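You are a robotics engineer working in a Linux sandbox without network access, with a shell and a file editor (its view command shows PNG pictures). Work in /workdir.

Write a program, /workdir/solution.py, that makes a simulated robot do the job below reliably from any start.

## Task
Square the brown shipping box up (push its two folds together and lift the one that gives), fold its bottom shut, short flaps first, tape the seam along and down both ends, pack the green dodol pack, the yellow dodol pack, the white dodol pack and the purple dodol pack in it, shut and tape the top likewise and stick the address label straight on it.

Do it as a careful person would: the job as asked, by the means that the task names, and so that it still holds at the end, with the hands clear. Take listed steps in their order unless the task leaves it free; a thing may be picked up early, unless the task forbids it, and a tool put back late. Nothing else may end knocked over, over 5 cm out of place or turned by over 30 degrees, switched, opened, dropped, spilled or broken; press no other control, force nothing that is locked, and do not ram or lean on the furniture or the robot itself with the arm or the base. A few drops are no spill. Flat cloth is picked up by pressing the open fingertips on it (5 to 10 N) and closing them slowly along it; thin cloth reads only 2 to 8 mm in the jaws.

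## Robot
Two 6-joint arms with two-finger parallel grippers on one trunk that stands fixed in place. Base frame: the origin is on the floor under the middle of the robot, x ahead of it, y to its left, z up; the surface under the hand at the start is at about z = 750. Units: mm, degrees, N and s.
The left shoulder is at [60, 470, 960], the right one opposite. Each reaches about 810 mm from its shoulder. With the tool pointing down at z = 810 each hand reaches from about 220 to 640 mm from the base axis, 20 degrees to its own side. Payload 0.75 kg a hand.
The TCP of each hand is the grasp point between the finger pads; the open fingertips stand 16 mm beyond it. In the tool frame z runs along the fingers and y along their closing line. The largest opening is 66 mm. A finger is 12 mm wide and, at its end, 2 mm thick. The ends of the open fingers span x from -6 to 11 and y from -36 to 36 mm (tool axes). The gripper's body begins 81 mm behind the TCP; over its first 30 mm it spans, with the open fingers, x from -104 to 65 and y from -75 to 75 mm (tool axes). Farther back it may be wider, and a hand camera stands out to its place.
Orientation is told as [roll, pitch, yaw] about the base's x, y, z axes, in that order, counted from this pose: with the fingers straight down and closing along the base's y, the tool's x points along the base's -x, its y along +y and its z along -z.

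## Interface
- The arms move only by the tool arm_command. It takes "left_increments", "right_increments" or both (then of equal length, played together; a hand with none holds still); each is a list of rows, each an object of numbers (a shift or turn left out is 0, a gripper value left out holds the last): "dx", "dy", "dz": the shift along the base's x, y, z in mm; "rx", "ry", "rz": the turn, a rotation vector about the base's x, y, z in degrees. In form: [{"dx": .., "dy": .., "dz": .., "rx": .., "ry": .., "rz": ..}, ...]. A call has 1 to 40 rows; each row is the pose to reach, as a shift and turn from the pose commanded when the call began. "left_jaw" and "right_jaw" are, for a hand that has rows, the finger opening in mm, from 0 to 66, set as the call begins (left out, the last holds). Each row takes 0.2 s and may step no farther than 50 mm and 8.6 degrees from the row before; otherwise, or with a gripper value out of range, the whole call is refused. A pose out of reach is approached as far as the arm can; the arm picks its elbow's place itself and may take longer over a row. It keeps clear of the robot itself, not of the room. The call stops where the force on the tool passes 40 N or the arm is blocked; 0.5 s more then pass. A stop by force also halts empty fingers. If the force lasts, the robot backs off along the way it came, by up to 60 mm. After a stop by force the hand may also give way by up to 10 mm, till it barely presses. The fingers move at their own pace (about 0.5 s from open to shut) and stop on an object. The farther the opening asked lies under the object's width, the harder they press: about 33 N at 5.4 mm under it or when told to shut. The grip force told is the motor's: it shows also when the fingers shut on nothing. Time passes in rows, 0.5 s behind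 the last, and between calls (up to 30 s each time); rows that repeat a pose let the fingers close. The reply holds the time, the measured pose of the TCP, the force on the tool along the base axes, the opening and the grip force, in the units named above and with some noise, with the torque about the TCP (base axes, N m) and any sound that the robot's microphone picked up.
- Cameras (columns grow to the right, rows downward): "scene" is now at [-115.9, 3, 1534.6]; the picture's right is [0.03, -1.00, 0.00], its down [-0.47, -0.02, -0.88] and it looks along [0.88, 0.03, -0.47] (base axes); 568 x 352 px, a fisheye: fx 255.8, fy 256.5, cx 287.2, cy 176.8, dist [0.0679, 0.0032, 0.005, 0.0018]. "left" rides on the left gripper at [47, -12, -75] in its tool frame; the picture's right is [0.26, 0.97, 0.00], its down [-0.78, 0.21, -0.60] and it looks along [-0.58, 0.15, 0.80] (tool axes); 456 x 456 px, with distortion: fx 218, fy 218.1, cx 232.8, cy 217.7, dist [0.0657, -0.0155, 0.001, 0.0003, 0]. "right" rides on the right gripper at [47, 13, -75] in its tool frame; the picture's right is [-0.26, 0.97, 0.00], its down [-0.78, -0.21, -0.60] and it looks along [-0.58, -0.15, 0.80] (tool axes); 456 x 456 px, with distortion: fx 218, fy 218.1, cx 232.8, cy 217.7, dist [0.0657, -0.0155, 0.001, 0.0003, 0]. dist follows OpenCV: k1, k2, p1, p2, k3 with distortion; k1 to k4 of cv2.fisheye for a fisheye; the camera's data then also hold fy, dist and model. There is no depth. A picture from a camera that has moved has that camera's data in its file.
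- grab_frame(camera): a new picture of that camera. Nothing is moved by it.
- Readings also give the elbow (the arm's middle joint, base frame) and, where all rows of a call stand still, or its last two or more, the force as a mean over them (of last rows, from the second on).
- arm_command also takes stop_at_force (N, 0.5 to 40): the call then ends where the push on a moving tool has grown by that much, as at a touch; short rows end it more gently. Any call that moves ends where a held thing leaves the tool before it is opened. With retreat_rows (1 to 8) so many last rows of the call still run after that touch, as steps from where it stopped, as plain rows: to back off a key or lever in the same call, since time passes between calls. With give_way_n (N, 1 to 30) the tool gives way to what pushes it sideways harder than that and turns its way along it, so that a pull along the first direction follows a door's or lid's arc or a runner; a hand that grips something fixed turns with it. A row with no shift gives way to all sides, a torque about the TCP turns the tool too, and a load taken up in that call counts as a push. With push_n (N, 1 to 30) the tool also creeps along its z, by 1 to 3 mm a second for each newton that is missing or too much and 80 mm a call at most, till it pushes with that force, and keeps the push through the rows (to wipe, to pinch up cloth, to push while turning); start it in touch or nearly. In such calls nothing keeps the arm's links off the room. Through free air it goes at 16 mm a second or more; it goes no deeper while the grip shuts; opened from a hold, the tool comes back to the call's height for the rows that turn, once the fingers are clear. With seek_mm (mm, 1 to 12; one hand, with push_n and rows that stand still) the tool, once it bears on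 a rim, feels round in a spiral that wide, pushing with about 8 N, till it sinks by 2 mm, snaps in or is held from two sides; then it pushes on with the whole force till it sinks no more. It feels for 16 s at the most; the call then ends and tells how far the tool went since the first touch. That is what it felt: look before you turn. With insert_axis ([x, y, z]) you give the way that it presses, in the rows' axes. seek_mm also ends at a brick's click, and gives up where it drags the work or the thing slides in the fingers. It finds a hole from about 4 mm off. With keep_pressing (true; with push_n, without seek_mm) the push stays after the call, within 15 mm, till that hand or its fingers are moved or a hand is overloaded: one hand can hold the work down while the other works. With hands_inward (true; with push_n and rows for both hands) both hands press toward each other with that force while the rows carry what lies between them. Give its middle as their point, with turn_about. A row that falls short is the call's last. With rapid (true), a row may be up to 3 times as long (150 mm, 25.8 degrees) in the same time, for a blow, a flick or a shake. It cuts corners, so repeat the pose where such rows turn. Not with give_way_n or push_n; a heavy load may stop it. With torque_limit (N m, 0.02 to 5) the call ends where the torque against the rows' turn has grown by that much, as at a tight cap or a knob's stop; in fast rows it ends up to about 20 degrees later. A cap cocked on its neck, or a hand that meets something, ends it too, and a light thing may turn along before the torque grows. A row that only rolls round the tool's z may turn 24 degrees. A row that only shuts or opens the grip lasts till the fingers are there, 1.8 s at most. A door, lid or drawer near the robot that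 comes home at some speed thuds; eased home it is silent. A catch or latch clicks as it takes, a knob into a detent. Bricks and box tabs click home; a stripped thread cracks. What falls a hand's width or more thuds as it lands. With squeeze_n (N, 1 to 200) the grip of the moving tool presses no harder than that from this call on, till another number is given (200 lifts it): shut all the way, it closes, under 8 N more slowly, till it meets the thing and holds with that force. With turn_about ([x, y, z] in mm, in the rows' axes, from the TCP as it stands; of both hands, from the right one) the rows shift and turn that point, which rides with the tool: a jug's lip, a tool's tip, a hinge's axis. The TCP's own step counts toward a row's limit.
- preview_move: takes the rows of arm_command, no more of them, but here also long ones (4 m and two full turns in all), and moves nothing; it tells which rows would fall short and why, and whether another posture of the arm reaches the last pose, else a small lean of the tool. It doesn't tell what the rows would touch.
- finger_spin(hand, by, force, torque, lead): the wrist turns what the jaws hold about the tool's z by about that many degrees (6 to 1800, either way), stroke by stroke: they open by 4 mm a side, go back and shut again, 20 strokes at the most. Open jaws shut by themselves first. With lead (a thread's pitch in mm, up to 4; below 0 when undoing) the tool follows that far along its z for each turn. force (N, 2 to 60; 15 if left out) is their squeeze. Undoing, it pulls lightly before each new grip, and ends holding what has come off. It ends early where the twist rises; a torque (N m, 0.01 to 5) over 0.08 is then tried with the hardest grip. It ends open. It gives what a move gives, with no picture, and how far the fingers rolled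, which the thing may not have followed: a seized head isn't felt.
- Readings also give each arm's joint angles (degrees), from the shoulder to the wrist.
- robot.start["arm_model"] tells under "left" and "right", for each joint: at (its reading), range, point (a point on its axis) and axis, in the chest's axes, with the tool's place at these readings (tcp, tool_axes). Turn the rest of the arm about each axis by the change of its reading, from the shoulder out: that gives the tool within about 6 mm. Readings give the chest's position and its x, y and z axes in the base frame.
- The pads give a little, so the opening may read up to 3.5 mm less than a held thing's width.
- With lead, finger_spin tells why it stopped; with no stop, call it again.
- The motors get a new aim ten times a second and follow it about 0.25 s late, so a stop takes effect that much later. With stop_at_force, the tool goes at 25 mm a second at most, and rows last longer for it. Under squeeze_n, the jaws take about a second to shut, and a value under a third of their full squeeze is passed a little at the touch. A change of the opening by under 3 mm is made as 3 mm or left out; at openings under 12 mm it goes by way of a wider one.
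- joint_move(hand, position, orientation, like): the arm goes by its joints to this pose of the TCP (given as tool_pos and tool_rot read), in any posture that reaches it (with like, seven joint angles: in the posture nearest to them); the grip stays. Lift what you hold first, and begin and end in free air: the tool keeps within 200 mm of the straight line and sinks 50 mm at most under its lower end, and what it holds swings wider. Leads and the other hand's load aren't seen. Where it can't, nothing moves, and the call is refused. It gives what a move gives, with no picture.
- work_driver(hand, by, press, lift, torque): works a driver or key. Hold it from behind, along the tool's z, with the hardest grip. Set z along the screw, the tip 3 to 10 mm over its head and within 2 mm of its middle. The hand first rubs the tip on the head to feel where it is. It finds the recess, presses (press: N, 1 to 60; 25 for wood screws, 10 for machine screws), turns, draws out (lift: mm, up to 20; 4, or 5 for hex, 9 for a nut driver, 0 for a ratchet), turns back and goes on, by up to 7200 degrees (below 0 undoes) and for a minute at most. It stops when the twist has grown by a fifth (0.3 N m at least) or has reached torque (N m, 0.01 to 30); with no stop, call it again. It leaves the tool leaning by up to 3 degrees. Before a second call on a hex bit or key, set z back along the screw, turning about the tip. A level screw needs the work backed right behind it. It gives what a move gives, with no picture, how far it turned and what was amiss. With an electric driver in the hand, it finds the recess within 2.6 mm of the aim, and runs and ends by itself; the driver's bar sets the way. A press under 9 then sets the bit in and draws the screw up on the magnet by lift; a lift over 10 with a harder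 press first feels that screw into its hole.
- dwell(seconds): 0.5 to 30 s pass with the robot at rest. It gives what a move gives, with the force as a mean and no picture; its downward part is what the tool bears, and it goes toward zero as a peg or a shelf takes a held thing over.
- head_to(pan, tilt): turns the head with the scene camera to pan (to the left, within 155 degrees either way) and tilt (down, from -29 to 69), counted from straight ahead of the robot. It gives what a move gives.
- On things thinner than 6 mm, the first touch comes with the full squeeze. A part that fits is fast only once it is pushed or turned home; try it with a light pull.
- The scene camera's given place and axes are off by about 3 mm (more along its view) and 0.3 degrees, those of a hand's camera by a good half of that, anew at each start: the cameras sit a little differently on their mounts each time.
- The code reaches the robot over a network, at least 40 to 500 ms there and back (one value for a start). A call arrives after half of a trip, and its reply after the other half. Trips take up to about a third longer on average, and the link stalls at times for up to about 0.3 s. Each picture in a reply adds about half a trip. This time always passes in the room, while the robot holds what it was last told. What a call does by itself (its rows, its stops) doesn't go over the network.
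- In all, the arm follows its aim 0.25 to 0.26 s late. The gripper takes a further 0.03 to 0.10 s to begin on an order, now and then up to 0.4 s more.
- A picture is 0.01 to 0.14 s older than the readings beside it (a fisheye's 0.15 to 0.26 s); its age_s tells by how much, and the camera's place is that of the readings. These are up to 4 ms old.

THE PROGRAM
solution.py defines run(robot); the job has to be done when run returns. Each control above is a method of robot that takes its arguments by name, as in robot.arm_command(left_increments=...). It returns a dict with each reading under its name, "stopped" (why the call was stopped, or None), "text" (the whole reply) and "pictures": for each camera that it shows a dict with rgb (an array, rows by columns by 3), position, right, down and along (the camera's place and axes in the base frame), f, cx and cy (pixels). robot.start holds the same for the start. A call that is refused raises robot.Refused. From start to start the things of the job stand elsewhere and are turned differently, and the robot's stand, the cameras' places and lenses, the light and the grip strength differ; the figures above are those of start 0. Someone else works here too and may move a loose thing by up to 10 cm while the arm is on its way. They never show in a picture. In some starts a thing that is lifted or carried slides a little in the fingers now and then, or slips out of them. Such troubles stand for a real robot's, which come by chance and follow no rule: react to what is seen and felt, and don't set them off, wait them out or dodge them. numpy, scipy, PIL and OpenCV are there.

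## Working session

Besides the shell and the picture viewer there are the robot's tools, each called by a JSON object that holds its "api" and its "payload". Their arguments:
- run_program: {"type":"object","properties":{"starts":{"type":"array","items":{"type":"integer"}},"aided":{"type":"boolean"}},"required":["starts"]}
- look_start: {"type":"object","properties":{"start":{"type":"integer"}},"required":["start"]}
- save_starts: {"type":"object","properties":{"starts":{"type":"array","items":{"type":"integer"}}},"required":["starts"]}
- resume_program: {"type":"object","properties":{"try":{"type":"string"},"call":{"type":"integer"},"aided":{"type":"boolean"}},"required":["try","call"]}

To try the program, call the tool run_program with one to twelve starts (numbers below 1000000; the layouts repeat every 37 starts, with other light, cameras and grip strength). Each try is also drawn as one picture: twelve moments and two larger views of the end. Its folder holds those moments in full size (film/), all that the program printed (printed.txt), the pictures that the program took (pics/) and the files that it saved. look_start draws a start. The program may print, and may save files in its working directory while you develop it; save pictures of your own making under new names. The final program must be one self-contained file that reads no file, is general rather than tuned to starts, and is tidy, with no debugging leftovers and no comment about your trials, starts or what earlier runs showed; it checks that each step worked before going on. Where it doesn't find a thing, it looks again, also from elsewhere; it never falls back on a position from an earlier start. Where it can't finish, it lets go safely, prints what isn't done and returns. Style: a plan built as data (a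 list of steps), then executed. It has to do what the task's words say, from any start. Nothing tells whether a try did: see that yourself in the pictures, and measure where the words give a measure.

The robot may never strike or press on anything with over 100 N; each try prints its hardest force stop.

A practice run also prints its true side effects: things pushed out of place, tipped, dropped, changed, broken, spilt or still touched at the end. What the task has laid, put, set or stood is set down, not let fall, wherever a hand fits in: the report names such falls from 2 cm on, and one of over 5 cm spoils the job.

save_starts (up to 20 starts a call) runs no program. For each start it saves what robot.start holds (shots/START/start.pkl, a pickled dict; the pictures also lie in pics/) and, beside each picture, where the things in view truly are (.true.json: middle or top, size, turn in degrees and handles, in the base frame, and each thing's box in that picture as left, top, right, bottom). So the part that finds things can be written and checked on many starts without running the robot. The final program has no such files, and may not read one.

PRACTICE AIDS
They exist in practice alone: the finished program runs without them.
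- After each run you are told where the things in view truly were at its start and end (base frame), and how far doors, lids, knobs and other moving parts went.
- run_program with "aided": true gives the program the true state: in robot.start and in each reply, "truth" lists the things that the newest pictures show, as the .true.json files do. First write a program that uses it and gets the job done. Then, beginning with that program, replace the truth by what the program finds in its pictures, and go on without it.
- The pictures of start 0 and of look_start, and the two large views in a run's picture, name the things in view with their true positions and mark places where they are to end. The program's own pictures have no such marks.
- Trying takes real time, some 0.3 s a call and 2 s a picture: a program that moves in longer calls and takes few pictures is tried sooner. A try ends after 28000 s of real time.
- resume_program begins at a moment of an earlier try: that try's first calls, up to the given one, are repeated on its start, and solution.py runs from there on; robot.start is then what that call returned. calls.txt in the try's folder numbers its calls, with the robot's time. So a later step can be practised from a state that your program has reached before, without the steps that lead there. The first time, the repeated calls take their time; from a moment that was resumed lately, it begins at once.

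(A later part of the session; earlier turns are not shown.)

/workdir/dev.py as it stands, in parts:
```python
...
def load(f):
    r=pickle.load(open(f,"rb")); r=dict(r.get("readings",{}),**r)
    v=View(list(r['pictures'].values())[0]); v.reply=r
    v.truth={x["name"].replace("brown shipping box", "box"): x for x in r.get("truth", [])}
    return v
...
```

```bash
cd /workdir && for f in e28 e29 e39 e40 e41 e42 e43 e45 e46 e47; do echo "#### $f"; cat exp/$f.py; done
```

```text
#### e28

def run(robot):
    b = begin(robot, sync=False)
    R, L = b["right"], b["left"]
    R.load = (0.4, vec(50, 0, 45))
    r = snap(b, "scene", "s0").reply; B = boxpose(r); boxtruth(r)
    S = station(B)
    H = gun_in_hand(b, GUN_H, r)
    R.tip = apply(H, ROLLER)
    at = lambda *a, **k: roller_at(S, H, *a, **k)
    b.swing("right", at(30, 10, 10, f=(0, -6)), R.q)
    def step(tag, *poses, **kw):
        b.move("right", *poses, **dict(dict(step=6, turn=3, hold=2), **kw))
        h = heard(b); r = snap(b, "scene", tag).reply; gun_report(b, tag, r, S, H, h)
    L.tip = vec(11, 0, 16)
    b.swing("left", finger(S, "left", -11, 31, 3, 35, 62, 0, 1), L.q)
    b.move("left", finger(S, "left", -11, 31, 15, 35, 62, 0, 1), finger(S, "left", 10, 90, 40, 50, 30), step=12)
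    step("free", at(-30, 10, 30, f=(0, -6)), at(-80, 10, 50, f=(0, -6)))
    if not DRY: S = station(boxpose(snap(b, "scene").reply))
    hold = lambda z: finger(S, "left", 45, 8, z, 50, 25)
    b.move("left", hold(25), hold(0), (hold(0), -16 * UP), step=8)
    step("top2", at(-112, 10, 52, f=(0, -6)))
    step("edge2", at(-118, 8, 52, f=(0, -4)), at(-127, 0, 54, f=(0, -1)), at(-127, -5, 55))
    step("touch", at(-123.5, -6, 55), at(-123.5, -8, 55, f=(2, 0)))
    step("wall", at(-123.5, -25, 55, f=(2, 0)))
    step("wall2", at(-123.5, -25, 55, f=(4, 0)), at(-123.5, -42, 55, f=(4, 0)))
    step("wall3", at(-123.5, -42, 55, f=(6, 0)), at(-123.5, -60, 55, f=(6, 0)))
    step("t40", at(-124, -60, 40, f=(3, 0)))
    step("t30", at(-128, -60, 30, f=(3, 0)))
    step("away", at(-175, -60, 30), at(-175, 20, 20, -160))
#### e29

def run(robot):
    b = begin(robot, sync=False)
    R, L = b["right"], b["left"]
    R.load = (0.4, vec(50, 0, 45))
    b.swing("right", R.T, R.q)
    b.swing("left", shifted(L.T, (0, 0, 8)), L.q)
    b.move("left", shifted(L.aim, (0, 130, 80)))
    gun_back(b)
    S = station(boxpose(snap(b, "scene", "s0").reply))
    def palm(h, z, pitch, roll, off=0, f=0):
        s = SIDE[h]
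        along = lean(-90 * s, 90 - pitch)
        M = rot(along, -s * roll) @ tool_axes(along, (-s, 0, 0))
        at = (3.5, 0, 16)
        return S @ touching(M, (0, s * (83.5 + off + 7.5 * math.sin(math.radians(pitch))), z - 930.5), at), S[:3, 1] * -s * f
    F = 8
    def path(h, way):
        return [palm(h, 960, 25, 0, 50), palm(h, 865, 25, 0, 10), palm(h, 865, 25, 0), palm(h, 865, 25, 0, 0, F), palm(h, 900, 20, 0, 0, F), palm(h, 1000, 0, 0, 0, F)] + [palm(h, 1000, 0, way * a, 0, F) for a in (45, 90, 135, 180)] + [palm(h, 850, 30, way * 180, 0, F), palm(h, 813, 35, way * 180, 0, F), palm(h, 813, 35, way * 180), palm(h, 820, 35, way * 180, 25), palm(h, 960, 35, way * 180, 50)]
    for way in (1, -1):
        try: plans = {h: route(b, h, path(h, way)) for h in SIDE}; good = plans
        except Failed as e: print(way, e)
    print("camera up", good["left"][0][0][0][2, 0], good["right"][0][0][0][2, 0])
    P = {h: good[h][0] for h in SIDE}
    for h in SIDE:
        b[h].tip = vec(3.5, 0, 16); b.swing(h, P[h][0], good[h][1])
    def step(tag, i, j, **kw):
        b.go({h: P[h][i:j] for h in SIDE}, **kw); show(b, tag); r = snap(b, "scene", tag).reply
        print(heard(b)); boxpose(r)
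    b.go({h: P[h][1:2] for h in SIDE}, {h: 66 for h in SIDE}); b.settle(*SIDE)
    step("grip", 2, 4, step=4)
    step("lift", 4, 6, step=10, turn=3)
    step("half", 6, 8, turn=5)
    step("over", 8, 10, turn=5)
    step("low", 10, 11, step=10, turn=3)
    step("down", 11, 12, step=5, turn=3)
    step("free", 12, 15, step=15)
#### e39

def run(robot):
    b = begin(robot, sync=False)
    R, L = b["right"], b["left"]
    for h in SIDE: b.swing(h, b[h].T, b[h].q)
    S = station(boxpose(snap(b, "scene", "s0").reply), 862)
    yaw0 = math.degrees(math.atan2(S[1, 0], S[0, 0]))
    diag = unit((113.5, -83.5, 0))
    def state(turn, roll, z, xy=S[:2, 3]): return pose(rot(UP, yaw0 + turn) @ rot(diag, roll), (*xy, z))
    def vee(h, B, pitch, off=0, f=0, w=66):
        s = SIDE[h]
        az = -45 if h == "left" else 135
        flat = lean(az, 90)
        M = tool_axes(lean(az, 90 - pitch), np.cross(flat, UP))
        corner = vec(-s * 113.5, s * 83.5, 0)
        return B @ touching(M, corner + flat * (w / 2 - off - 7.5 * abs(math.sin(math.radians(pitch)))), (3.5, 0, 16)), B[:3, :3] @ diag * s * f
    F = 9
    end = 750 + 930.5 - 862
    def path(h, way):
        A, Z = state(0, 0, 862), state(-15, way * 180, end)
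        return [vee(h, shifted(A, (0, 0, 110)), 45, 55), vee(h, A, 45, 55), vee(h, A, 45, 10), vee(h, A, 45), vee(h, A, 45, 0, F), vee(h, state(0, 0, 910), 45, 0, F), vee(h, state(-25, 0, 960), 45, 0, F), vee(h, state(-28, 0, 1010), 0, 0, F)] + [vee(h, state(-28, way * a, 1010), 0, 0, F) for a in range(15, 181, 15)] + [vee(h, state(-25, way * 180, 920), -40, 0, F), vee(h, shifted(Z, (0, 0, 20)), -45, 0, F), vee(h, shifted(Z, (0, 0, -4)), -45, 0, F), vee(h, Z, -45), vee(h, Z, -45, 55), vee(h, shifted(Z, (0, 0, 160)), -45, 70)]
    for way in (1,):
        try: plans = {h: route(b, h, path(h, way)) for h in SIDE}; good = plans
        except Failed as e: print(way, e)
    P = {h: good[h][0] for h in SIDE}
    for h in SIDE:
        b[h].tip = vec(3.5, 0, 16); b.swing(h, P[h][0], good[h][1])
    def step(tag, i, j, **kw):
        stop = b.go({h: P[h][i:j] for h in SIDE}, **kw); r = snap(b, "scene", tag).reply
        with contextlib.redirect_stdout(io.StringIO()): B = boxpose(r)
        print(tag, *[b[h].T[:3, 3] - b[h].aim[:3, 3] for h in SIDE], *[nearest_posture(h, b[h].told, b[h].read_q) - b[h].read_q for h in SIDE], *[b[h].opening for h in SIDE])
        if not DRY: print("   tips", *[apply(inv(B) @ b[h].T, (3.5, s * 33, 16)) for h in SIDE for s in (1, -1)])
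        if stop: raise Failed("stop")
    b.go({h: P[h][1:3] for h in SIDE}, {h: 66 for h in SIDE}); b.settle(*SIDE)
    step("grip", 3, 5, step=4)
    step("up", 5, 6, step=10)
    step("high", 6, 8, step=15, turn=4)
    step("half", 8, 14, turn=5)
    step("k17", 14, 17, turn=5); step("k20", 17, 20, turn=5)
    step("low", 20, 22, step=15, turn=4)
    step("down", 22, 23, step=5)
    step("free", 23, 25, step=10, jaws={h: 66 for h in SIDE})
    step("away", 25, 26)
#### e40

def run(robot):
    b = begin(robot, sync=False)
    R, L = b["right"], b["left"]
    diag = unit((113.5, -83.5, 0))
    def state(yaw, z, xy): return pose(rot(UP, yaw) @ rot(diag, 180), (*xy, z))
    def vee(h, B, pitch, off=0, f=0, w=66):
        s = SIDE[h]
        az = -45 if h == "left" else 135
        flat = lean(az, 90)
        M = tool_axes(lean(az, 90 - pitch), np.cross(flat, UP))
        corner = vec(-s * 113.5, s * 83.5, 0)
        return B @ touching(M, corner + flat * (w / 2 - off - 7.5 * abs(math.sin(math.radians(pitch)))), (3.5, 0, 16)), B[:3, :3] @ diag * s * f
    F, end = 9, 818.5
    for h in SIDE:
        a = b[h]; a.tip = vec(3.5, 0, 16)
    for h in SIDE: b.swing(h, vee(h, state(-51, 1010, (398, -54.5)), 0, 0, F), b[h].q)
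    Z = state(-38, end, (400, -100))
    def go(*states, **kw): return b.go({h: [vee(h, *s) for s in states] for h in SIDE}, **kw)
    go((state(-48, 920, (400, -90)), -40, 0, F), (shifted(Z, (0, 0, 20)), -45, 0, F), step=15, turn=4); quiet_box(b, "low")
    go((shifted(Z, (0, 0, -4)), -45, 0, F), step=5); print(errs(b))
    go((Z, -45), (Z, -45, 50), (shifted(Z, (0, 0, 170)), -45, 70), step=15)
    B, t = quiet_box(b, "down")
    if DRY: B = pose(rot(UP, -110), (400, -100, 801.5))
    # turn by a pinch
    b.move("left", shifted(L.aim, (-30, 120, 80)))
    S = station(B, B[2, 3]); yaw = math.degrees(math.atan2(S[1, 0], S[0, 0]))
    if yaw > 0: S = S @ pose(rot(UP, 180)); yaw -= 180
    def at(y, c): return pose(rot(UP, y), c)
    opts = []
    for flip in (0, 180):
        H = pose(tool_axes((0, 0, -1), (0, 1, 0)) @ rot(UP, flip), (0, -81.75, 48 + 81 - 16))
        g = S @ H
        opts.append([shifted(g, (0, 0, 70)), g, shifted(g, (0, 0, 20)), at((yaw - 25) / 2, (400, -95, 822)) @ H, at(-25, (400, -55, 822)) @ H, at(-25, (400, -55, 800)) @ H])
    path, q = route(b, "right", *opts)
    R.tip = L.tip = vec(0, 0, 16)
    b.move("right", shifted(R.aim, (0, -40, 60)), jaw=40)
    b.swing("right", path[0], q)
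    b.move("right", path[1], step=15); b.grip("right", 0); print("pinch", R.opening)
    b.move("right", *path[2:5], step=20); b.move("right", path[5], step=6); b.grip("right", 40)
    b.move("right", shifted(R.aim, (0, 0, 90)), jaw=66)
    B, t = quiet_box(b, "turned")
    if DRY: B = at(-25, (400, -55, 801.5))
    # flare
    S = station(B, B[2, 3] + 48)
    def wedge(h, y, z): s = SIDE[h]; return S @ touching(tool_axes(lean(-90 * s, 20), (-s, 0, 0)), (-45, s * y, z), (0, 0, 16))
    print("camera inward", wedge("left", 0, 0)[:3, 0] @ S[:3, 1])
    for h in SIDE:
        path, q = route(b, h, [wedge(h, 60, 125), wedge(h, 50, 56), wedge(h, 103, 32)])
        b.swing(h, path[0], q)
    b.go({h: [wedge(h, 50, 100), wedge(h, 50, 56)] for h in SIDE}, {h: 66 for h in SIDE}, step=20); print(errs(b))
    b.go({h: [wedge(h, 80, 46), wedge(h, 105, 32)] for h in SIDE}, step=8); print(errs(b))
    b.call("dwell", seconds=5); quiet_box(b, "flared")
    b.go({h: [wedge(h, 70, 70), wedge(h, 90, 130), wedge(h, 200, 180)] for h in SIDE}, step=20)
    b.move("right", shifted(R.aim, (0, -100, 0)))
    B, t = quiet_box(b, "open")
    if DRY: B = at(-25, (400, -55, 801.5))
    S = station(B, 757.5)
    slots = [(58, 0, 25, 15), (-35, 0, 10, -15), (58, 36, 25, 15), (-35, 36, 10, -15)]
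    packs = {"green": (346, 207, -170), "yellow": (328, 98, 1), "white": (467, 196, -100), "purple": (449, 111, 2)}
    for (name, (x, y, yaw)), (u, z, lam, back) in zip(packs.items(), slots):
        k = name + " dodol pack"
        if k in t: (x, y, _), yaw = t[k]["centre"], t[k]["yaw"]
        H = pose(tool_axes(lean(0, lam), (0, 1, 0)), (-back, 0, 30))
        out = H @ pose(None, (0, 0, -70))
        put = S @ pose(None, (u, 0, z))
        over = [S @ pose(tool_axes(lean(0, 25), (0, 1, 0)), (-35, 0, 225)), put @ H @ pose(None, (0, 0, -12)), shifted(put @ H, (0, 0, -2))]
        if lam < 20: over.insert(1, shifted(put @ H, (0, 0, 125 - z)))
        else: over.insert(1, blend(over[0], over[1], 0.5))
        opts = []
        for flip in (0, 180):
            P = at(yaw + flip, (x, y, 750))
            opts.append([P @ out, P @ H, shifted(P @ H, (0, 0, 60)), shifted(P @ H, (0, 0, 225))] + over)
        path, q = route(b, "left", *opts)
        b.swing("left", shifted(path[0], (0, 0, 60)), q)
        b.move("left", path[0], jaw=64); b.settle("left"); snap(b, "left", "pre_" + name)
        b.move("left", path[1], step=15); print(errs(b, "left"))
        b.grip("left", 0, squeeze_n=12); print("grip", L.opening, b.reply["left_finger_force"])
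        L.load = (0.15, vec(0, 0, 12))
        b.move("left", *path[2:5], step=30); snap(b, "left", "over_" + name)
        b.move("left", *path[5:7], step=15); print(errs(b, "left"))
        b.move("left", path[7], step=5); print(errs(b, "left"))
        L.load = (0, vec(0, 0, 0))
        b.grip("left", 62, squeeze_n=200); print(heard(b))
        b.move("left", path[6], path[5], path[4], step=20)
        v = snap(b, "left", "put_" + name); tt = truth(v.reply)
        if k in tt: print(name, apply(inv(S), tt[k]["centre"]), tt[k]["yaw"], tt[k].get("tilt"))
        b.move("left", shifted(path[4], (0, 200, 30)))
        B, t = quiet_box(b, name)
        if not DRY: S = station(B, 757.5)
#### e41

def run(robot):
    b = begin(robot, sync=False)
    R, L = b["right"], b["left"]
    for h in SIDE: b.swing(h, b[h].T, b[h].q)
    def at(y, c): return pose(rot(UP, y), c)
    H = pose(tool_axes(lean(0, 40), (0, 1, 0)), (-22, 0, 28))
    P, Q = at(0, (330, 98, 750)), at(-20, (340, 215, 750))
    path, q = route(b, "left", [P @ H @ pose(None, (0, 0, -70)), P @ H, shifted(P @ H, (-5, 5, 20)), shifted(Q @ H, (0, 0, 20)), shifted(Q @ H, (0, 0, -2)), shifted(Q @ H, (0, 0, 70))])
    b.swing("left", shifted(path[0], (-30, 60, 130)), q); b.move("left", path[0], jaw=60); b.settle("left"); b.move("left", path[1], step=15)
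    b.grip("left", 0, squeeze_n=12); b.move("left", *path[2:4], step=20); b.move("left", path[4], step=6); b.grip("left", 62, squeeze_n=200); b.move("left", path[5])
    B, t = quiet_box(b, "open")
    if DRY: B = at(-25, (400, -55, 801.5))
    S = station(B, 757.5)
    slots = [(-35, 0, 10, -15), (58, 36, 25, 15), (-35, 36, 10, -15)]
    packs = {"yellow": (340, 215, -20), "white": (467, 196, -100), "purple": (449, 111, 2)}
    for (name, (x, y, yaw)), (u, z, lam, back) in zip(packs.items(), slots):
        k = name + " dodol pack"
        if k in t and not DRY: (x, y, _), yaw = t[k]["centre"], t[k]["yaw"]
        H = pose(tool_axes(lean(0, lam), (0, 1, 0)), (-back, 0, 30))
        out = H @ pose(None, (0, 0, -70))
        put = S @ pose(None, (u, 0, z))
        over = [S @ pose(tool_axes(lean(0, 25), (0, 1, 0)), (-35, 0, 225)), put @ H @ pose(None, (0, 0, -12)), shifted(put @ H, (0, 0, -2))]
        if lam < 20: over.insert(1, shifted(put @ H, (0, 0, 125 - z)))
        else: over.insert(1, blend(over[0], over[1], 0.5))
        opts = []
        for flip in (0, 180):
            P = at(yaw + flip, (x, y, 750))
            if name == "purple": P = P @ pose(None, (0, 0, 18)) @ pose(rot((1, 0, 0), -18 if flip == 0 else 18)) @ pose(None, (0, 0, -19))
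            opts.append([P @ out, P @ H, shifted(P @ H, (0, 0, 60)), shifted(P @ H, (0, 0, 225))] + over)
        path, q = route(b, "left", *opts)
        b.swing("left", shifted(path[0], (0, 30, 130)), q)
        b.move("left", path[0], jaw=64); b.settle("left"); snap(b, "left", "pre_" + name)
        b.move("left", path[1], step=15); print(errs(b, "left"))
        b.grip("left", 0, squeeze_n=12); print("grip", L.opening, b.reply["left_finger_force"])
        L.load = (0.15, vec(0, 0, 12))
        b.move("left", *path[2:5], step=30); snap(b, "left", "over_" + name)
        b.move("left", *path[5:7], step=15); print(errs(b, "left"))
        b.move("left", path[7], step=5); print(errs(b, "left"))
        L.load = (0, vec(0, 0, 0))
        b.grip("left", 62, squeeze_n=200); print(heard(b))
        b.move("left", path[6], path[5], path[4], step=20)
        v = snap(b, "left", "put_" + name); tt = truth(v.reply)
        if k in tt: print(name, apply(inv(S), tt[k]["centre"]), tt[k]["yaw"], tt[k].get("tilt"))
        b.move("left", shifted(path[4], (0, 200, 30)))
        B, t = quiet_box(b, name)
        if not DRY: S = station(B, 757.5)
#### e42

def run(robot):
    b = begin(robot, sync=False)
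    R, L = b["right"], b["left"]
    for h in SIDE: b.swing(h, b[h].T, b[h].q)
    B, t = quiet_box(b, "open")
    if DRY: B = pose(rot(UP, -24.6), (400, -57, 800))
    S = station(B, 844)
    def rep(tag, cam=None):
        print(errs(b), "gap %.0f" % hands_gap(b)); B = quiet_box(b, tag)[0]
        if cam: snap(b, cam, tag + cam)
        return B
    def arc(a, r, off):
        a = math.radians(a)
        return r * math.sin(a) - off * math.cos(a), r * math.cos(a) + off * math.sin(a)
    def normal(a): return math.cos(math.radians(a)), math.sin(math.radians(a))
    V = tool_axes((0, 0, -1), (1, 0, 0))
    def far(a, r=58, off=3.5, f=0):
        u, w = arc(a, r, off); c, s = normal(a)
        return S @ touching(V, (110 - u, -50, w), (3.5, 33, 16)), S[:3, :3] @ vec(-c, 0, -s) * f
    def near(a, r=55, off=3.5, f=0):
        u, w = arc(a, r, off); c, s = normal(a)
        return S @ touching(tool_axes(lean(0, 48), (0, -1, 0)), (u - 110, 25, w), (-4 if a < 42 else 11, 0, 16)), S[:3, :3] @ vec(c, 0, -s) * f
    print("camera left", far(0)[0][:3, 0] @ S[:3, 1], "camera up", near(0)[0][2, 0])
    pre = {"right": far(0, 58, 20)[0], "left": near(0, 55, 25)[0]}
    for h, f in (("right", far), ("left", near)):
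        path, q = route(b, h, [shifted(pre[h], (0, 0, 80)), pre[h], f(45), f(90)])
        b.swing(h, path[0], q)
    b.go({h: [pre[h]] for h in SIDE}, {"left": 30, "right": 66}, step=20); b.settle("left", "right"); rep("pre")
    angles = (0, 15, 30, 45, 60, 75, 90)
    b.go({"right": [far(a, f=7 * a / 90) for a in angles], "left": [near(a, f=6 * a / 90) for a in angles[:-1] + (95,)]}, step=8); rep("short"); b.call("dwell", seconds=10)
    R.tip = vec(3.5, 0, 16)
    b.move("right", far(90, 77, 1, 10), step=4); rep("slid")
    b.move("left", near(90, 55, 10), near(60, 55, 30), shifted(near(0, 55, 25)[0], (0, 30, 60)), step=15); rep("let", "right")
    b.move("right", far(90, 77, -8, 20), step=4); rep("deep")
    def long(h, a, r=None, off=3.5, f=0, tilt=None):
        r = np.interp(a, (35, 80), (72, 50)) if r is None else r
        x = np.interp(a, (50, 90), (0, -45))
        s = SIDE[h]; u, w = arc(a, r, off); c, sn = normal(a)
        tilt = np.interp(a, (0, 90), (60, 45)) if tilt is None else tilt
        return S @ touching(tool_axes(lean(-90 * s, tilt), (s, 0, 0)), (x, s * (80 - u), w + 4), (-4 if a < 90 - tilt else 11, 0, 16)), S[:3, :3] @ vec(0, -s * c, -sn) * f
    def fold(h):
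        p = long(h, -17, 72, 25)[0]
        path, q = route(b, h, [shifted(p, (0, 0, 90)), p, long(h, 45), long(h, 90)] + [finger(station(B, 851.5), h, -11, 31, 0, 35, 62, 0, 1)] * (h == 'left'))
        b.swing(h, path[0], q); b.move(h, p, jaw=66, step=20); b.settle(h)
        for part in ((-17, 0, 15), (30,), (44, 46, 60), (75, 90)):
            if b.move(h, *[long(h, a, f=max(0, (12 if h == "left" else 10) * a / 90)) for a in part], step=8): raise Failed("stop")
            B2 = rep(h + str(part[-1]))
            if not DRY and np.linalg.norm(B2[:2, 3] - B[:2, 3]) > 15: raise Failed("moved")
    fold("left")
    b.move("left", long("left", 90, f=18))
    b.move("right", far(90, 77, 10)[0], far(90, 77, 110)[0], shifted(far(90, 77, 130)[0], (-30, -90, 0)), step=20); rep("off")
    fold("right")
    b.call("dwell", seconds=15)
    S = station(quiet_box(b, "both")[0] if not DRY else B, 851.5)
    b.move("right", (finger(S, "right", -45, -38, 0, 55), -11 * UP), step=4, turn=3)
    L.tip = vec(11, 34, 16)
    b.move("left", *[(finger(S, "left", -11, 31, 0, tilt, turn, roll, 1), -7 * UP) for tilt, turn, roll in ((45, 0, 8), (40, 30, 10), (35, 60, 10))], step=5, turn=4); rep("swung")
    L.tip = vec(11, 0, 16)
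    b.move("left", (finger(S, "left", -11, 31, 0, 35, 62, 0, 1), -14 * UP), step=4, turn=3)
    b.move("right", finger(S, "right", -45, -38, 12, 55), finger(S, "right", -45, -80, 70, 55), step=12); rep("held")
#### e43

def run(robot):
    b = begin(robot, sync=False)
    R, L = b["right"], b["left"]
    B, t = quiet_box(b, "open")
    S = station(B, 851.5)
    b.swing("left", (finger(S, "left", -35, 31, 0, 45), -16 * UP), L.q)
    b.swing("right", R.T, R.q)
    b.move("right", (finger(S, "right", -20, -36, 16, 48), -7 * UP), (finger(S, "right", -45, -34, 0, 47), -10 * UP), step=6)
    b.call("dwell", seconds=15)
    S = station(quiet_box(b, "both")[0], 851.5)
    b.move("right", (finger(S, "right", -45, -38, 0, 55), -11 * UP), step=4, turn=3)
    L.tip = vec(11, 34, 16)
    b.move("left", *[(finger(S, "left", -11, 31, 0, tilt, turn, roll, 1), -7 * UP) for tilt, turn, roll in ((45, 0, 8), (40, 30, 10), (35, 60, 10))], step=5, turn=4)
    L.tip = vec(11, 0, 16)
    b.move("left", (finger(S, "left", -11, 31, 0, 35, 62, 0, 1), -14 * UP), step=4, turn=3)
    b.move("right", finger(S, "right", -45, -38, 12, 55), finger(S, "right", -45, -80, 70, 55), step=12)
    S = station(quiet_box(b, "held")[0], 851.5)
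    H = gun_pick(b)
    R.tip = apply(H, ROLLER)
    at = lambda *a, **k: roller_at(S, H, *a, **k)
    def step(tag, *poses, **kw):
        if b.move("right", *poses, **dict(dict(step=6, turn=3, hold=2), **kw)): raise Failed("stop")
        h = heard(b); r = snap(b, "scene", tag).reply
        if not DRY: gun_report(b, tag, r, S, H, h)
    b.move("right", at(150, 40, 0, -130), at(150, -20, 0, 0), at(145, -58), turn=5); b.settle("right")
    step("touch", at(130, -58), at(124, -58), at(124, -58, f=(-7, 0)))
    step("up", at(124, -12, f=(-7, 0)))
    step("top", at(124, -2, f=(-5, 0)), at(121, 7, f=(-4, -4)), at(113, 10, f=(-2, -6)), at(100, 10, 3, f=(-1, -8)), at(35, 10, 10, f=(-1, -8)))
    b.swing("left", finger(S, "left", -11, 31, 3, 35, 62, 0, 1), L.q)
    b.move("left", finger(S, "left", -11, 31, 15, 35, 62, 0, 1), finger(S, "left", 10, 90, 40, 50, 30), step=12)
    step("free", at(-30, 10, 30, f=(0, -6)), at(-80, 10, 50, f=(0, -6)))
    S = station(quiet_box(b, "mid")[0], 851.5)
    hold = lambda z: finger(S, "left", 45, 8, z, 50, 25)
    b.move("left", hold(25), hold(0), (hold(0), -16 * UP), step=8)
    step("edge2", at(-112, 10, 52, f=(0, -6)), at(-118, 8, 52, f=(0, -4)), at(-127, 0, 54, f=(0, -1)), at(-127, -5, 55))
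    step("wall", at(-123.5, -6, 55), at(-123.5, -8, 55, f=(2, 0)), at(-123.5, -25, 55, f=(3, 0)), at(-123.5, -42, 55, f=(5, 0)), at(-123.5, -60, 55, f=(6, 0)))
    step("t40", at(-124, -60, 40, f=(3, 0)), at(-128, -60, 30, f=(3, 0)))
    step("away", at(-150, -60, 30), at(-160, 20, 20, -30), at(-160, 60, 20, -160), step=15)
    b.move("left", hold(30), shifted(hold(100), (-30, 130, 0)))
    gun_back(b)
    quiet_box(b, "end")
#### e45

def run(robot):
    b = begin(robot, sync=False)
    R, L = b["right"], b["left"]
    R.load = (0.4, vec(50, 0, 45))
    r = snap(b, "scene", "s0").reply
    S = station(quiet_box(b, "held")[0], 851.5)
    L.tip = vec(11, 0, 16)
    b.swing("left", (finger(S, "left", -11, 31, 0, 35, 62, 0, 1), -26 * UP), L.q)
    quiet_box(b, "pressed")
    H = gun_in_hand(b, GUN_H, r)
    R.tip = apply(H, ROLLER)
    b.swing("right", R.T, R.q)
    at = lambda *a, **k: roller_at(S, H, *a, **k)
    def measure():
        if DRY or "red tape gun" not in truth(b.reply): return H
        with contextlib.redirect_stdout(io.StringIO()): return gun_in_hand(b, H, b.reply)
    def step(*poses, **kw):
        if b.move("right", *poses, **dict(dict(step=5, turn=3), **kw)): raise Failed("stop")
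        G = inv(S) @ R.T @ measure()
        print(apply(G, ROLLER).round().astype(int).tolist(), "t%.0f" % math.degrees(math.atan2(G[0, 0], -G[2, 0])), R.opening, "".join(heard(b))[7:], end=" | ")
    b.move("right", at(150, 40, 0, -130), at(150, -20, 0, 0), at(145, -52), turn=5); b.settle("right")
    snap(b, "scene"); H = measure()
    step(at(130, -52), at(123.5, -52), at(123.5, -52, f=(-3, 0)), hold=2)
    for z in (-44, -36, -28, -20, -10): step(at(123.5, z, f=(-3, 0)))
    step(at(123.5, -2, f=(-2, 0))); step(at(125, 8), at(122, 20), at(103, 20)); H = measure()
    step(at(103, 10), at(103, 10, f=(0, -8)), hold=2)
    for x in (90, 75, 55, 35): step(at(x, 10, (100 - x) / 6.5, f=(0, -8)))
    print(); snap(b, "scene", "a")
    b.move("left", finger(S, "left", -11, 31, 0, 35, 62, 0, 1), finger(S, "left", -11, 31, 15, 35, 62, 0, 1), finger(S, "left", 10, 90, 40, 50, 30), step=12)
    for x, t in ((10, 18), (-15, 27), (-40, 36)): step(at(x, 10, t, f=(0, -9)))
    H = measure()
    S = station(quiet_box(b, "mid")[0], 851.5)
    for x, t in ((-60, 42), (-80, 46)): step(at(x, 10, t, f=(0, -9)))
    hold = lambda z: finger(S, "left", 45, 8, z, 50, 25)
    b.move("left", hold(25), hold(0), (hold(0), -20 * UP), step=8)
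    for x, t in ((-92, 48), (-104, 50), (-113, 52)): step(at(x, 10, t, f=(0, -9)))
    for a, f in ((30, 6), (60, 4), (90, 3)):
        c, s = math.cos(math.radians(a)), math.sin(math.radians(a))
        step(at(-113.5 - 10 * s, 10 * c, 55, f=(f * s, -f * c)), step=3)
    for z in (-8, -16, -26, -36, -46, -56): step(at(-123.5, z, 57, f=(3.5, 0)))
    print(); snap(b, "scene", "b")
    step(at(-124, -56, 45, f=(3, 0))); step(at(-126, -56, 35, f=(3, 0)))
    step(at(-150, -56, 35)); step(at(-160, 20, 20, -30), at(-160, 60, 20, -160), step=15)
    b.move("left", hold(30), shifted(hold(100), (-30, 130, 0)))
    print(); quiet_box(b, "end")
#### e46

def run(robot):
    b = begin(robot, sync=False)
    R, L = b["right"], b["left"]
    R.load = (0.4, vec(50, 0, 45))
    for h in SIDE: b.swing(h, b[h].T, b[h].q)
    S = pose(rot(UP, -35.4), (424, -49, 851.5))
    gun_back(b)
    T = aim_cam("right", apply(S, (190, -40, 70)), apply(S, (113, 0, -30)), up=S[:3, 0] * -1 + UP, below=-10)
    b.swing("right", shifted(T, (0, -50, 100))); b.move("right", T); snap(b, "right", "far")
    b.move("right", shifted(T, (0, -150, 150)))
    T = aim_cam("left", apply(S, (-200, 20, 70)), apply(S, (-113, 0, -30)), up=S[:3, 0] + UP, below=-10)
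    b.move("left", shifted(L.aim, (-50, 50, 60)))
    b.swing("left", shifted(T, (0, 50, 100))); b.move("left", T); snap(b, "left", "near")
    b.move("left", shifted(T, (0, 100, 100)))
    def label(tag):
        for cam in ("scene", "left"): v = snap(b, cam, tag + cam)
        for r in (v.reply,):
            x = truth(r).get("address label")
            print(tag, L.opening, heard(b), x and {k: x[k] for k in x if k not in ("name", "box")}, "in tool", x and apply(inv(L.T), x["centre"]))
    def hand(F, tip, pitch, flip): return F @ touching(tool_axes(lean(0, 90 - pitch), (0, 0, flip)), tip, (3.5, 0, 16))
    F = pose(None, (518, 158, 825))
    opts = [[hand(F, (-40, 0, 18), 20, f), hand(F, (12, 0, 0), 20, f), hand(F, (12, 0, 25), 10, f), hand(F, (-10, 0, 90), 10, f), hand(F, (-60, 0, 120), 20, f), hand(S, (-22, -25, 90), 30, f), hand(S, (-22, -25, 39), 30, f), hand(S, (-32, -25, 4), 33, f)] for f in (1, -1)]
    path, q = route(b, "left", *opts)
    print("camera side", path[0][:3, 0])
    b.swing("left", shifted(path[0], (0, 0, 80)), q); b.move("left", path[0], jaw=24); b.settle("left"); label("pre")
    b.move("left", path[1], step=8); label("at")
    b.grip("left", 0); label("pinch")
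    b.move("left", path[2], step=5); label("up")
    b.move("left", path[3], step=8); label("off")
    b.move("left", path[4], path[5], step=20); label("over")
#### e47

def run(robot):
    b = begin(robot, sync=False)
    R, L = b["right"], b["left"]
    for h in SIDE: b.swing(h, b[h].T, b[h].q)
    S = pose(rot(UP, -35.4), (424, -49, 851.5))
    def label(tag, *cams):
        for cam in cams or ("left",): v = snap(b, cam, tag + cam)
        x = truth(v.reply).get("address label")
        print(tag, L.opening, heard(b), errs(b), x and (apply(inv(S), x["centre"]), x["yaw"], x["tilt"], x["foot_top_z"]))
    def hand(tip, pitch): return S @ touching(tool_axes(lean(0, 90 - pitch), (0, 0, 1)), tip, (3.5, 0, 16))
    def press(x, z, f=0): return S @ touching(tool_axes(lean(90, 20), (0, 1, 0)) if 0 else rot((1, 0, 0), 0) @ tool_axes((0, 0, -1), (0, 1, 0)), (x, -25, z), (3.5, 0, 16)), -f * UP
    path, q = route(b, "right", [press(35, 90), press(35, 0), press(-40, 0)])
    b.move("left", hand((-18, -25, 60), 30), step=10); b.settle("left")
    b.move("left", hand((-18, -25, 44), 30), step=4); label("touch")
    b.move("left", hand((-26, -25, 28), 28), hand((-31, -25, 14), 27), hand((-33, -25, 5), 27), step=4); label("low")
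    b.swing("right", shifted(path[0][0], (0, -60, 60)), q); b.move("right", path[0], jaw=36); b.settle("right"); label("see", "right")
    b.move("right", press(33, 12)); b.move("right", press(33, 0), press(33, 0, 8), step=4); print("gap", hands_gap(b)); label("press", "right")
    b.move("right", press(15, 0, 8), step=4); print("gap", hands_gap(b))
    b.move("left", hand((-33, -25, 9), 27), jaw=12, hold=3); label("open", "right", "left")
    b.move("left", hand((-55, -25, 9), 27), step=3); label("back", "right", "left")
    b.move("left", hand((-100, 0, 40), 27), hand((-140, 120, 120), 27), step=15)
    b.move("right", press(-38, 0, 8), step=4); b.move("right", press(-38, 70), press(20, 90)); label("done", "scene", "right")
```

```bash
cd /workdir && cat exp/cal.py exp/cal2.py exp/layouts.py mont.py; ls shots/26 shots/26/pics; python3 -c "
import json
for x in json.load(open('shots/6/pics/000_scene.true.json')) if isinstance(json.load(open('shots/6/pics/000_scene.true.json')),list) else json.load(open('shots/6/pics/000_scene.true.json')).items(): print(x)
"
```

```text
exec(open('/workdir/dev.py').read())
from scipy.ndimage import map_coordinates, gaussian_filter
def rim(plates, spacing=8):
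    M,A,S=plates; idx=[];loc=[];dirs=[];outs=[]
    for i in range(len(M)):
        for ax in (0,1):
            n=max(2,int(2*S[i,ax]/spacing)); t=(np.arange(n)+0.5)/n*2-1
            for sg in (-1,1):
                for f in (-1,1):
                    l=np.zeros((n,3)); l[:,ax]=t; l[:,1-ax]=sg; l[:,2]=f
                    d=np.zeros((n,3)); d[:,ax]=1
                    idx+=[i]*n; loc.append(l); dirs.append(d)
    idx=np.array(idx); loc=np.concatenate(loc); dirs=np.concatenate(dirs)
    return M[idx]+np.einsum('nij,nj->ni',A[idx],loc*S[idx]), np.einsum('nij,nj->ni',A[idx],dirs)
def outline(v,plates):
    P,D=rim(plates)
    px=v.project(P); t=v.project(P+D)-px; t/=np.linalg.norm(t,axis=1,keepdims=True)+1e-9
    n=np.c_[t[:,1],-t[:,0]]
    h,w=v.rgb.shape[:2]
    ok=(px>4).all(1)&(px[:,0]<w-5)&(px[:,1]<h-5)
    P,px,n=P[ok],px[ok],n[ok]
    H=lambda s: np.isfinite(hits(plates,v.T[:3,3],v.rays(px+n*s)).min(1))
    a,b=H(0.4),H(-0.4); a2,b2=H(5),H(-5)
    k=(a!=b)&(a==a2)&(b==b2)
    n[a]*=-1
    return P[k],px[k],n[k]
def fit(v,box):
    img=v.rgb.astype(float)
    s=img.sum(2)+30
    g=gaussian_filter((img[...,0]-img[...,2]),0.8)
    val=gaussian_filter(img.max(2),0.8)
    T0=v.T.copy(); plates=box.plates()
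    for rng in (30,14,6,3,3):
        P,px,n=outline(v,plates)
        t=np.arange(-rng-3,rng+3.1,0.5)
        Q=px[:,None]+n[:,None]*t[None,:,None]
        S=map_coordinates(g,[Q[...,1],Q[...,0]],order=1,mode='nearest')
        V=map_coordinates(val,[Q[...,1],Q[...,0]],order=1,mode='nearest')
        inn,out=S[:,:-12],S[:,12:]
        e=(S[:,5:-7]-S[:,7:-5])*(inn>20)*(out<-15)
        j=e.argmax(1); ok=(e.max(1)>6)&(j>0)&(j<e.shape[1]-1)
        j=np.clip(j,1,e.shape[1]-2); r=np.arange(len(j))
        den=e[r,j-1]-2*e[r,j]+e[r,j+1]
        off=t[6:-6][j]+0.5*np.clip(0.5*(e[r,j-1]-e[r,j+1])/np.minimum(den,-1e-6),-1,1)
        tgt=px+n*off[:,None]
        def res(p):
            v.T=pose(from_rotvec(p[:3])@T0[:3,:3],T0[:3,3]+p[3:])
            return np.r_[((v.project(P[ok])-tgt[ok])*n[ok]).sum(1),p[:3]/5,p[3:]/20]
        f=least_squares(res,np.zeros(6),loss='soft_l1',f_scale=0.5); res(f.x)
    cov=np.linalg.inv(f.jac.T@f.jac)
    return T0,v.T.copy(),np.median(np.abs(f.fun)),ok.sum(),np.sqrt(np.diag(cov))
if __name__=='__main__':
    R=sys.argv[1]; box=flat_box(*map(float,sys.argv[2:5])); out=[]; ims=[]
    for f in sorted(glob.glob(R+'/[rl][0-9][0-9].pkl')):
        v=load(f); h='right' if os.path.basename(f)[0]=='r' else 'left'
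        T0,T1,m,n,sd=fit(v,box)
        Tr=read_pose(v.reply,h); Tt=T1@inv(T0)@Tr
        out.append(dict(h=h,q=read_joints(v.reply,h),Tr=Tr,Tt=Tt,C0=T0,C1=T1,sd=sd))
        if len(sys.argv)>5: print(os.path.basename(f)[:3],read_joints(v.reply,h).round(0),'dp',Tt[:3,3]-Tr[:3,3],'dr',rotvec(Tt[:3,:3]@Tr[:3,:3].T),'%.2f'%m,n,sd.max().round(1))
        ims.append(draw_plates(v,box.plates(),s=1))
    pickle.dump(out,open(R+'/cal.pkl','wb'))
    cv2.imwrite('/workdir/v/a.png',np.hstack(ims[:3]))
exec(open('/workdir/dev.py').read())
src=open('/workdir/exp/fit_lag.py').read(); exec(src[src.index('def frames'):src.index('for h in SIDE')])
np.set_printoptions(precision=2)
D=pickle.load(open(sys.argv[1]+'/cal.pkl','rb'))
for h in SIDE:
    d=[x for x in D if x['h']==h and x['sd'].max()<3.1]
    for x in d: x['qq']=nearest(h,x['Tr'],x['q']); x['tau']=tau(h,x['qq'])
    for name,mask in (('off',[1]*6+[0]*18),('off+base',[1]*6+[0]*12+[1]*6),('off+cam',[1]*6+[0]*6+[1]*6+[0]*6),('off+grav',[1]*12+[0]*12),('off+grav+cam',[1]*18+[0]*6),('all',[1]*24)):
        mask=np.array(mask)
        def res(p,raw=False):
            p=p*mask; out=[]
            for x in d:
                T=forward(h,x['qq']+p[:6]+p[6:12]*x['tau'])[0]@pose(from_rotvec(p[12:15]),p[15:18])
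                T=pose(from_rotvec(p[18:21])@T[:3,:3],from_rotvec(p[18:21])@(T[:3,3]-shoulder(h))+shoulder(h)+p[21:24])
                out.append(np.r_[T[:3,3]-x['Tt'][:3,3],rotvec(T[:3,:3]@x['Tt'][:3,:3].T)*(1 if raw else 5)])
            return np.array(out) if raw else np.r_[np.concatenate(out),p*0.1]
        f=least_squares(res,np.zeros(24),loss='soft_l1')
        print(h,len(d),name,f.x[mask>0],'rms',np.sqrt((res(f.x,True)**2).mean(0)))
import json,glob,numpy as np,cv2,math
def things(s):
    d={}
    for f in glob.glob(f'/workdir/shots/{s}/pics/*.true.json'):
        t=json.load(open(f))
        for x in (t if isinstance(t,list) else t['things']): d[x['name']]=x
    return d
if __name__=="__main__":
  ims=[]
  for s in range(37):
    d=things(s); im=np.full((220,380,3),255,np.uint8)
    def P(x,y): return (int(190-(y+100)/3),int(220-(x-150)/3))
    def rect(c,sz,yaw,col):
        a=math.radians(yaw);u=np.array([math.cos(a),math.sin(a)]);v=np.array([-u[1],u[0]])
        cv2.polylines(im,[np.array([P(*(np.array(c[:2])+i*u*sz[0]/2+j*v*sz[1]/2)) for i,j in((-1,-1),(1,-1),(1,1),(-1,1))])],True,col,1)
    for sy in (470,-470):
        cv2.circle(im,P(60,sy),596//3,(200,200,200),1);cv2.circle(im,P(60,sy),739//3,(220,220,160),1)
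    line=f'{s:2d}'
    for n,x in d.items():
        if 'pack' in n: rect(x['centre'],x['size'],x['yaw'],(0,150,0))
        if 'feeder' in n or 'label' in n: rect(x['centre'],x['size'],x['yaw'],(0,0,0))
        if 'gun' in n: rect(x['centre'],(306,125),x['yaw'],(0,0,255))
    x=d['brown shipping box inside'];a=math.radians(x['yaw']);c=np.array(x['top'][:2])+80*np.array([math.cos(a),math.sin(a)])+42*np.array([-math.sin(a),math.cos(a)])
    rect(c,(380,258),x['yaw'],(0,100,180))
    pk=np.array([v['centre'][:2] for n,v in d.items() if 'pack' in n])
    print(s,'box',c.round(),x['yaw'],'packs x',pk[:,0].min(),pk[:,0].max(),'y',pk[:,1].min(),pk[:,1].max(),len(pk),'label',d.get('address label',{}).get('centre'),'gun',d.get('red tape gun',{}).get('centre'),d.get('red tape gun',{}).get('yaw'))
    cv2.putText(im,str(s),(2,14),0,0.5,(0,0,0),1); cv2.line(im,P(300,470),P(300,-700),(230,230,230)); cv2.line(im,P(150,0),P(800,0),(230,230,230)); cv2.rectangle(im,(0,0),(379,219),(0,0,0))
    ims.append(im)
  while len(ims)%5: ims.append(ims[0]*0)
  cv2.imwrite('/workdir/v/a.png',np.vstack([np.hstack(ims[i:i+5]) for i in range(0,len(ims),5)]))
#!/usr/bin/env python3
# usage: mont.py out.png cols scale files...   (wrist pictures named r*/l* or *_left/_right are turned 180 deg if -f)
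import sys,cv2,numpy as np,os
a=sys.argv[1:]
flip='-f' in a
if flip: a.remove('-f')
out,cols,scale=a[0],int(a[1]),float(a[2])
ims=[]
for f in a[3:]:
    crop=None
    if ':' in f: f,c=f.split(':'); crop=list(map(int,c.split(',')))
    im=cv2.imread(f)
    if im is None: print('missing',f); continue
    if flip and im.shape[0]==456: im=im[::-1,::-1]
    if crop: im=im[crop[1]:crop[3],crop[0]:crop[2]]
    im=cv2.resize(np.ascontiguousarray(im),None,fx=scale,fy=scale,interpolation=cv2.INTER_CUBIC if scale>1 else cv2.INTER_AREA)
    cv2.putText(im,os.path.basename(f)[:-4],(4,16),0,0.55,(0,0,255),2)
    ims.append(im)
H=max(i.shape[0] for i in ims);W=max(i.shape[1] for i in ims)
ims=[cv2.copyMakeBorder(i,0,H-i.shape[0],0,W-i.shape[1],0) for i in ims]
while len(ims)%cols: ims.append(np.zeros_like(ims[0]))
cv2.imwrite(out,np.vstack([np.hstack(ims[i:i+cols]) for i in range(0,len(ims),cols)]))
shots/26:
pics
start.pkl

shots/26/pics:
000_left.json
000_left.png
000_left.true.json
000_right.json
000_right.png
000_right.true.json
000_scene.json
000_scene.png
000_scene.true.json
('time_s', 0.0)
('things', [{'name': 'green dodol pack', 'centre': [367.0, 128.0, 768.0], 'size': [85.0, 48.0, 36.0], 'yaw': -56.0, 'tilt': 0, 'foot_top_z': [750.0, 786.0], 'box': [291, 209, 318, 230]}, {'name': 'brown shipping box inside', 'top': [461.0, -202.0, 833.0], 'size': [208.0, 148.0], 'yaw': -121.0}, {'name': 'yellow dodol pack', 'centre': [428.0, 13.0, 768.0], 'size': [85.0, 48.0, 36.0], 'yaw': 108.0, 'tilt': 0, 'foot_top_z': [750.0, 786.0], 'box': [326, 205, 353, 222]}, {'name': 'white dodol pack', 'centre': [485.0, 156.0, 768.0], 'size': [85.0, 48.0, 36.0], 'yaw': 2.0, 'tilt': 0, 'foot_top_z': [750.0, 786.0], 'box': [297, 180, 315, 206]}, {'name': 'purple dodol pack', 'centre': [526.0, 27.0, 768.0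], 'size': [85.0, 48.0, 36.0], 'yaw': -49.0, 'tilt': 0, 'foot_top_z': [750.0, 786.0], 'box': [328, 183, 353, 204]}, {'name': 'address label', 'centre': [641.0, 118.0, 825.0], 'size': [60.0, 90.0, 0.0], 'yaw': -105.0, 'tilt': 0, 'foot_top_z': [824.0, 826.0], 'box': [314, 160, 330, 167]}, {'name': 'brown shipping box front bottom flap', 'centre': [421.0, -178.0, 752.0], 'handles': [[411.0, -131.0, 752.0]], 'moves': 'turns', 'axis': [0.51, 0.86, 0.0], 'pivot': [456.0, -199.0, 752.0], 'now': 0.0, 'shut_open': [90.0, 0.0], 'box': [359, 216, 411, 259]}, {'name': 'brown shipping box left bottom flap', 'centre': [439.0, -154.0, 758.0], 'handles': [[398.0, -159.0, 759.0]], 'moves': 'turns', 'axis': [-0.51, -0.86, 0.03], 'pivot': [474.0, -175.0, 758.0], 'now': 0.0, 'shut_open': [90.0, 0.0], 'box': [361, 205, 408, 245]}, {'name': 'brown shipping box back bottom flap', 'centre': [339.0, -315.0, 761.0], 'handles': [[293.0, -330.0, 761.0]], 'moves': 'turns', 'axis': [-0.51, -0.86, 0.0], 'pivot': [374.0, -336.0, 761.0], 'now': 0.0, 'shut_open': [90.0, 0.0], 'box': [392, 227, 460, 291]}, {'name': 'brown shipping box left wall', 'centre': [512.0, -197.0, 758.0], 'moves': 'turns', 'axis': [-0.86, 0.51, 0.0], 'pivot': [472.0, -266.0, 759.0], 'now': 2.0, 'shut_open': [90.0, 0.0], 'box': [373, 192, 420, 231]}, {'name': 'brown shipping box back wall', 'centre': [415.0, -361.0, 761.0], 'moves': 'turns', 'axis': [-0.86, 0.51, 0.0], 'pivot': [359.0, -455.0, 759.0], 'now': 178.0, 'shut_open': [90.0, 0.0], 'box': [404, 212, 470, 275]}, {'name': 'brown shipping box left top flap', 'centre': [585.0, -241.0, 758.0], 'handles': [[613.0, -257.0, 758.0]], 'moves': 'turns', 'axis': [0.51, 0.86, -0.03], 'pivot': [550.0, -220.0, 758.0], 'now': 0.0, 'shut_open': [90.0, 0.0], 'box': [386, 183, 428, 216]}, {'name':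 'brown shipping box front top flap', 'centre': [573.0, -268.0, 752.0], 'handles': [[601.0, -285.0, 752.0]], 'moves': 'turns', 'axis': [-0.51, -0.86, 0.0], 'pivot': [538.0, -248.0, 752.0], 'now': 0.0, 'shut_open': [90.0, 0.0]}, {'name': 'brown shipping box back top flap', 'centre': [492.0, -406.0, 761.0], 'handles': [[520.0, -422.0, 761.0]], 'moves': 'turns', 'axis': [0.51, 0.86, 0.0], 'pivot': [457.0, -385.0, 761.0], 'now': 0.0, 'shut_open': [90.0, 0.0], 'box': [419, 203, 475, 254]}, {'name': 'label feeder', 'centre': [677.0, 108.0, 787.0], 'size': [120.0, 118.0, 75.0], 'yaw': -105.0, 'tilt': 0, 'foot_top_z': [750.0, 825.0], 'box': [310, 147, 343, 177]}, {'name': 'red tape gun', 'centre': [530.0, -559.0, 779.0], 'size': [307.0, 125.0, 58.0], 'yaw': -2.0, 'tilt': 0, 'foot_top_z': [750.0, 808.0], 'handles': [[436.0, -574.0, 779.0]], 'box': [461, 193, 501, 265]}])
```

```bash
cd /workdir && ls runs; ls runs/002* runs/003* | head -100; ls runs/055* runs/057*
```

```text
003_start3
004_start3
005_start3
006_start26
007_start26
008_start26
009_start26
010_start26
011_start26
012_start26
013_start26
014_start26
015_start26
016_start26
017_start26
018_start26
019_start26
020_start26
021_start26
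022_start26
023_start26
024_start26
025_start26
026_start26
027_start26
028_start26
029_start26
030_start26
031_start26
032_start26
033_start26
034_start26
035_start26
036_start26
037_start26
038_start26
039_start26
040_start26
041_start26
042_start26
043_start26
044_start26
045_start26
046_start26
047_start26
048_start26
049_start26
050_start26
051_start26
052_start26
053_start26
054_start26
055_start26
056_start26
057_start26
runs/003_start3:
pics
runs/055_start26:
a.pkl
a.png
b.pkl
b.png
calls.txt
end.pkl
end.png
film
film.png
held.pkl
held.png
log.pkl
mid.pkl
mid.png
pics
pressed.pkl
pressed.png
printed.txt
s0.pkl
s0.png
solution.py

runs/057_start26:
backleft.pkl
backleft.png
backright.pkl
backright.png
calls.txt
doneright.pkl
doneright.png
donescene.pkl
donescene.png
film
film.png
log.pkl
lowleft.pkl
lowleft.png
openleft.pkl
openleft.png
openright.pkl
openright.png
pics
pressright.pkl
pressright.png
printed.txt
seeright.pkl
seeright.png
solution.py
touchleft.pkl
touchleft.pngls: cannot access 'runs/002*': No such file or directory
```

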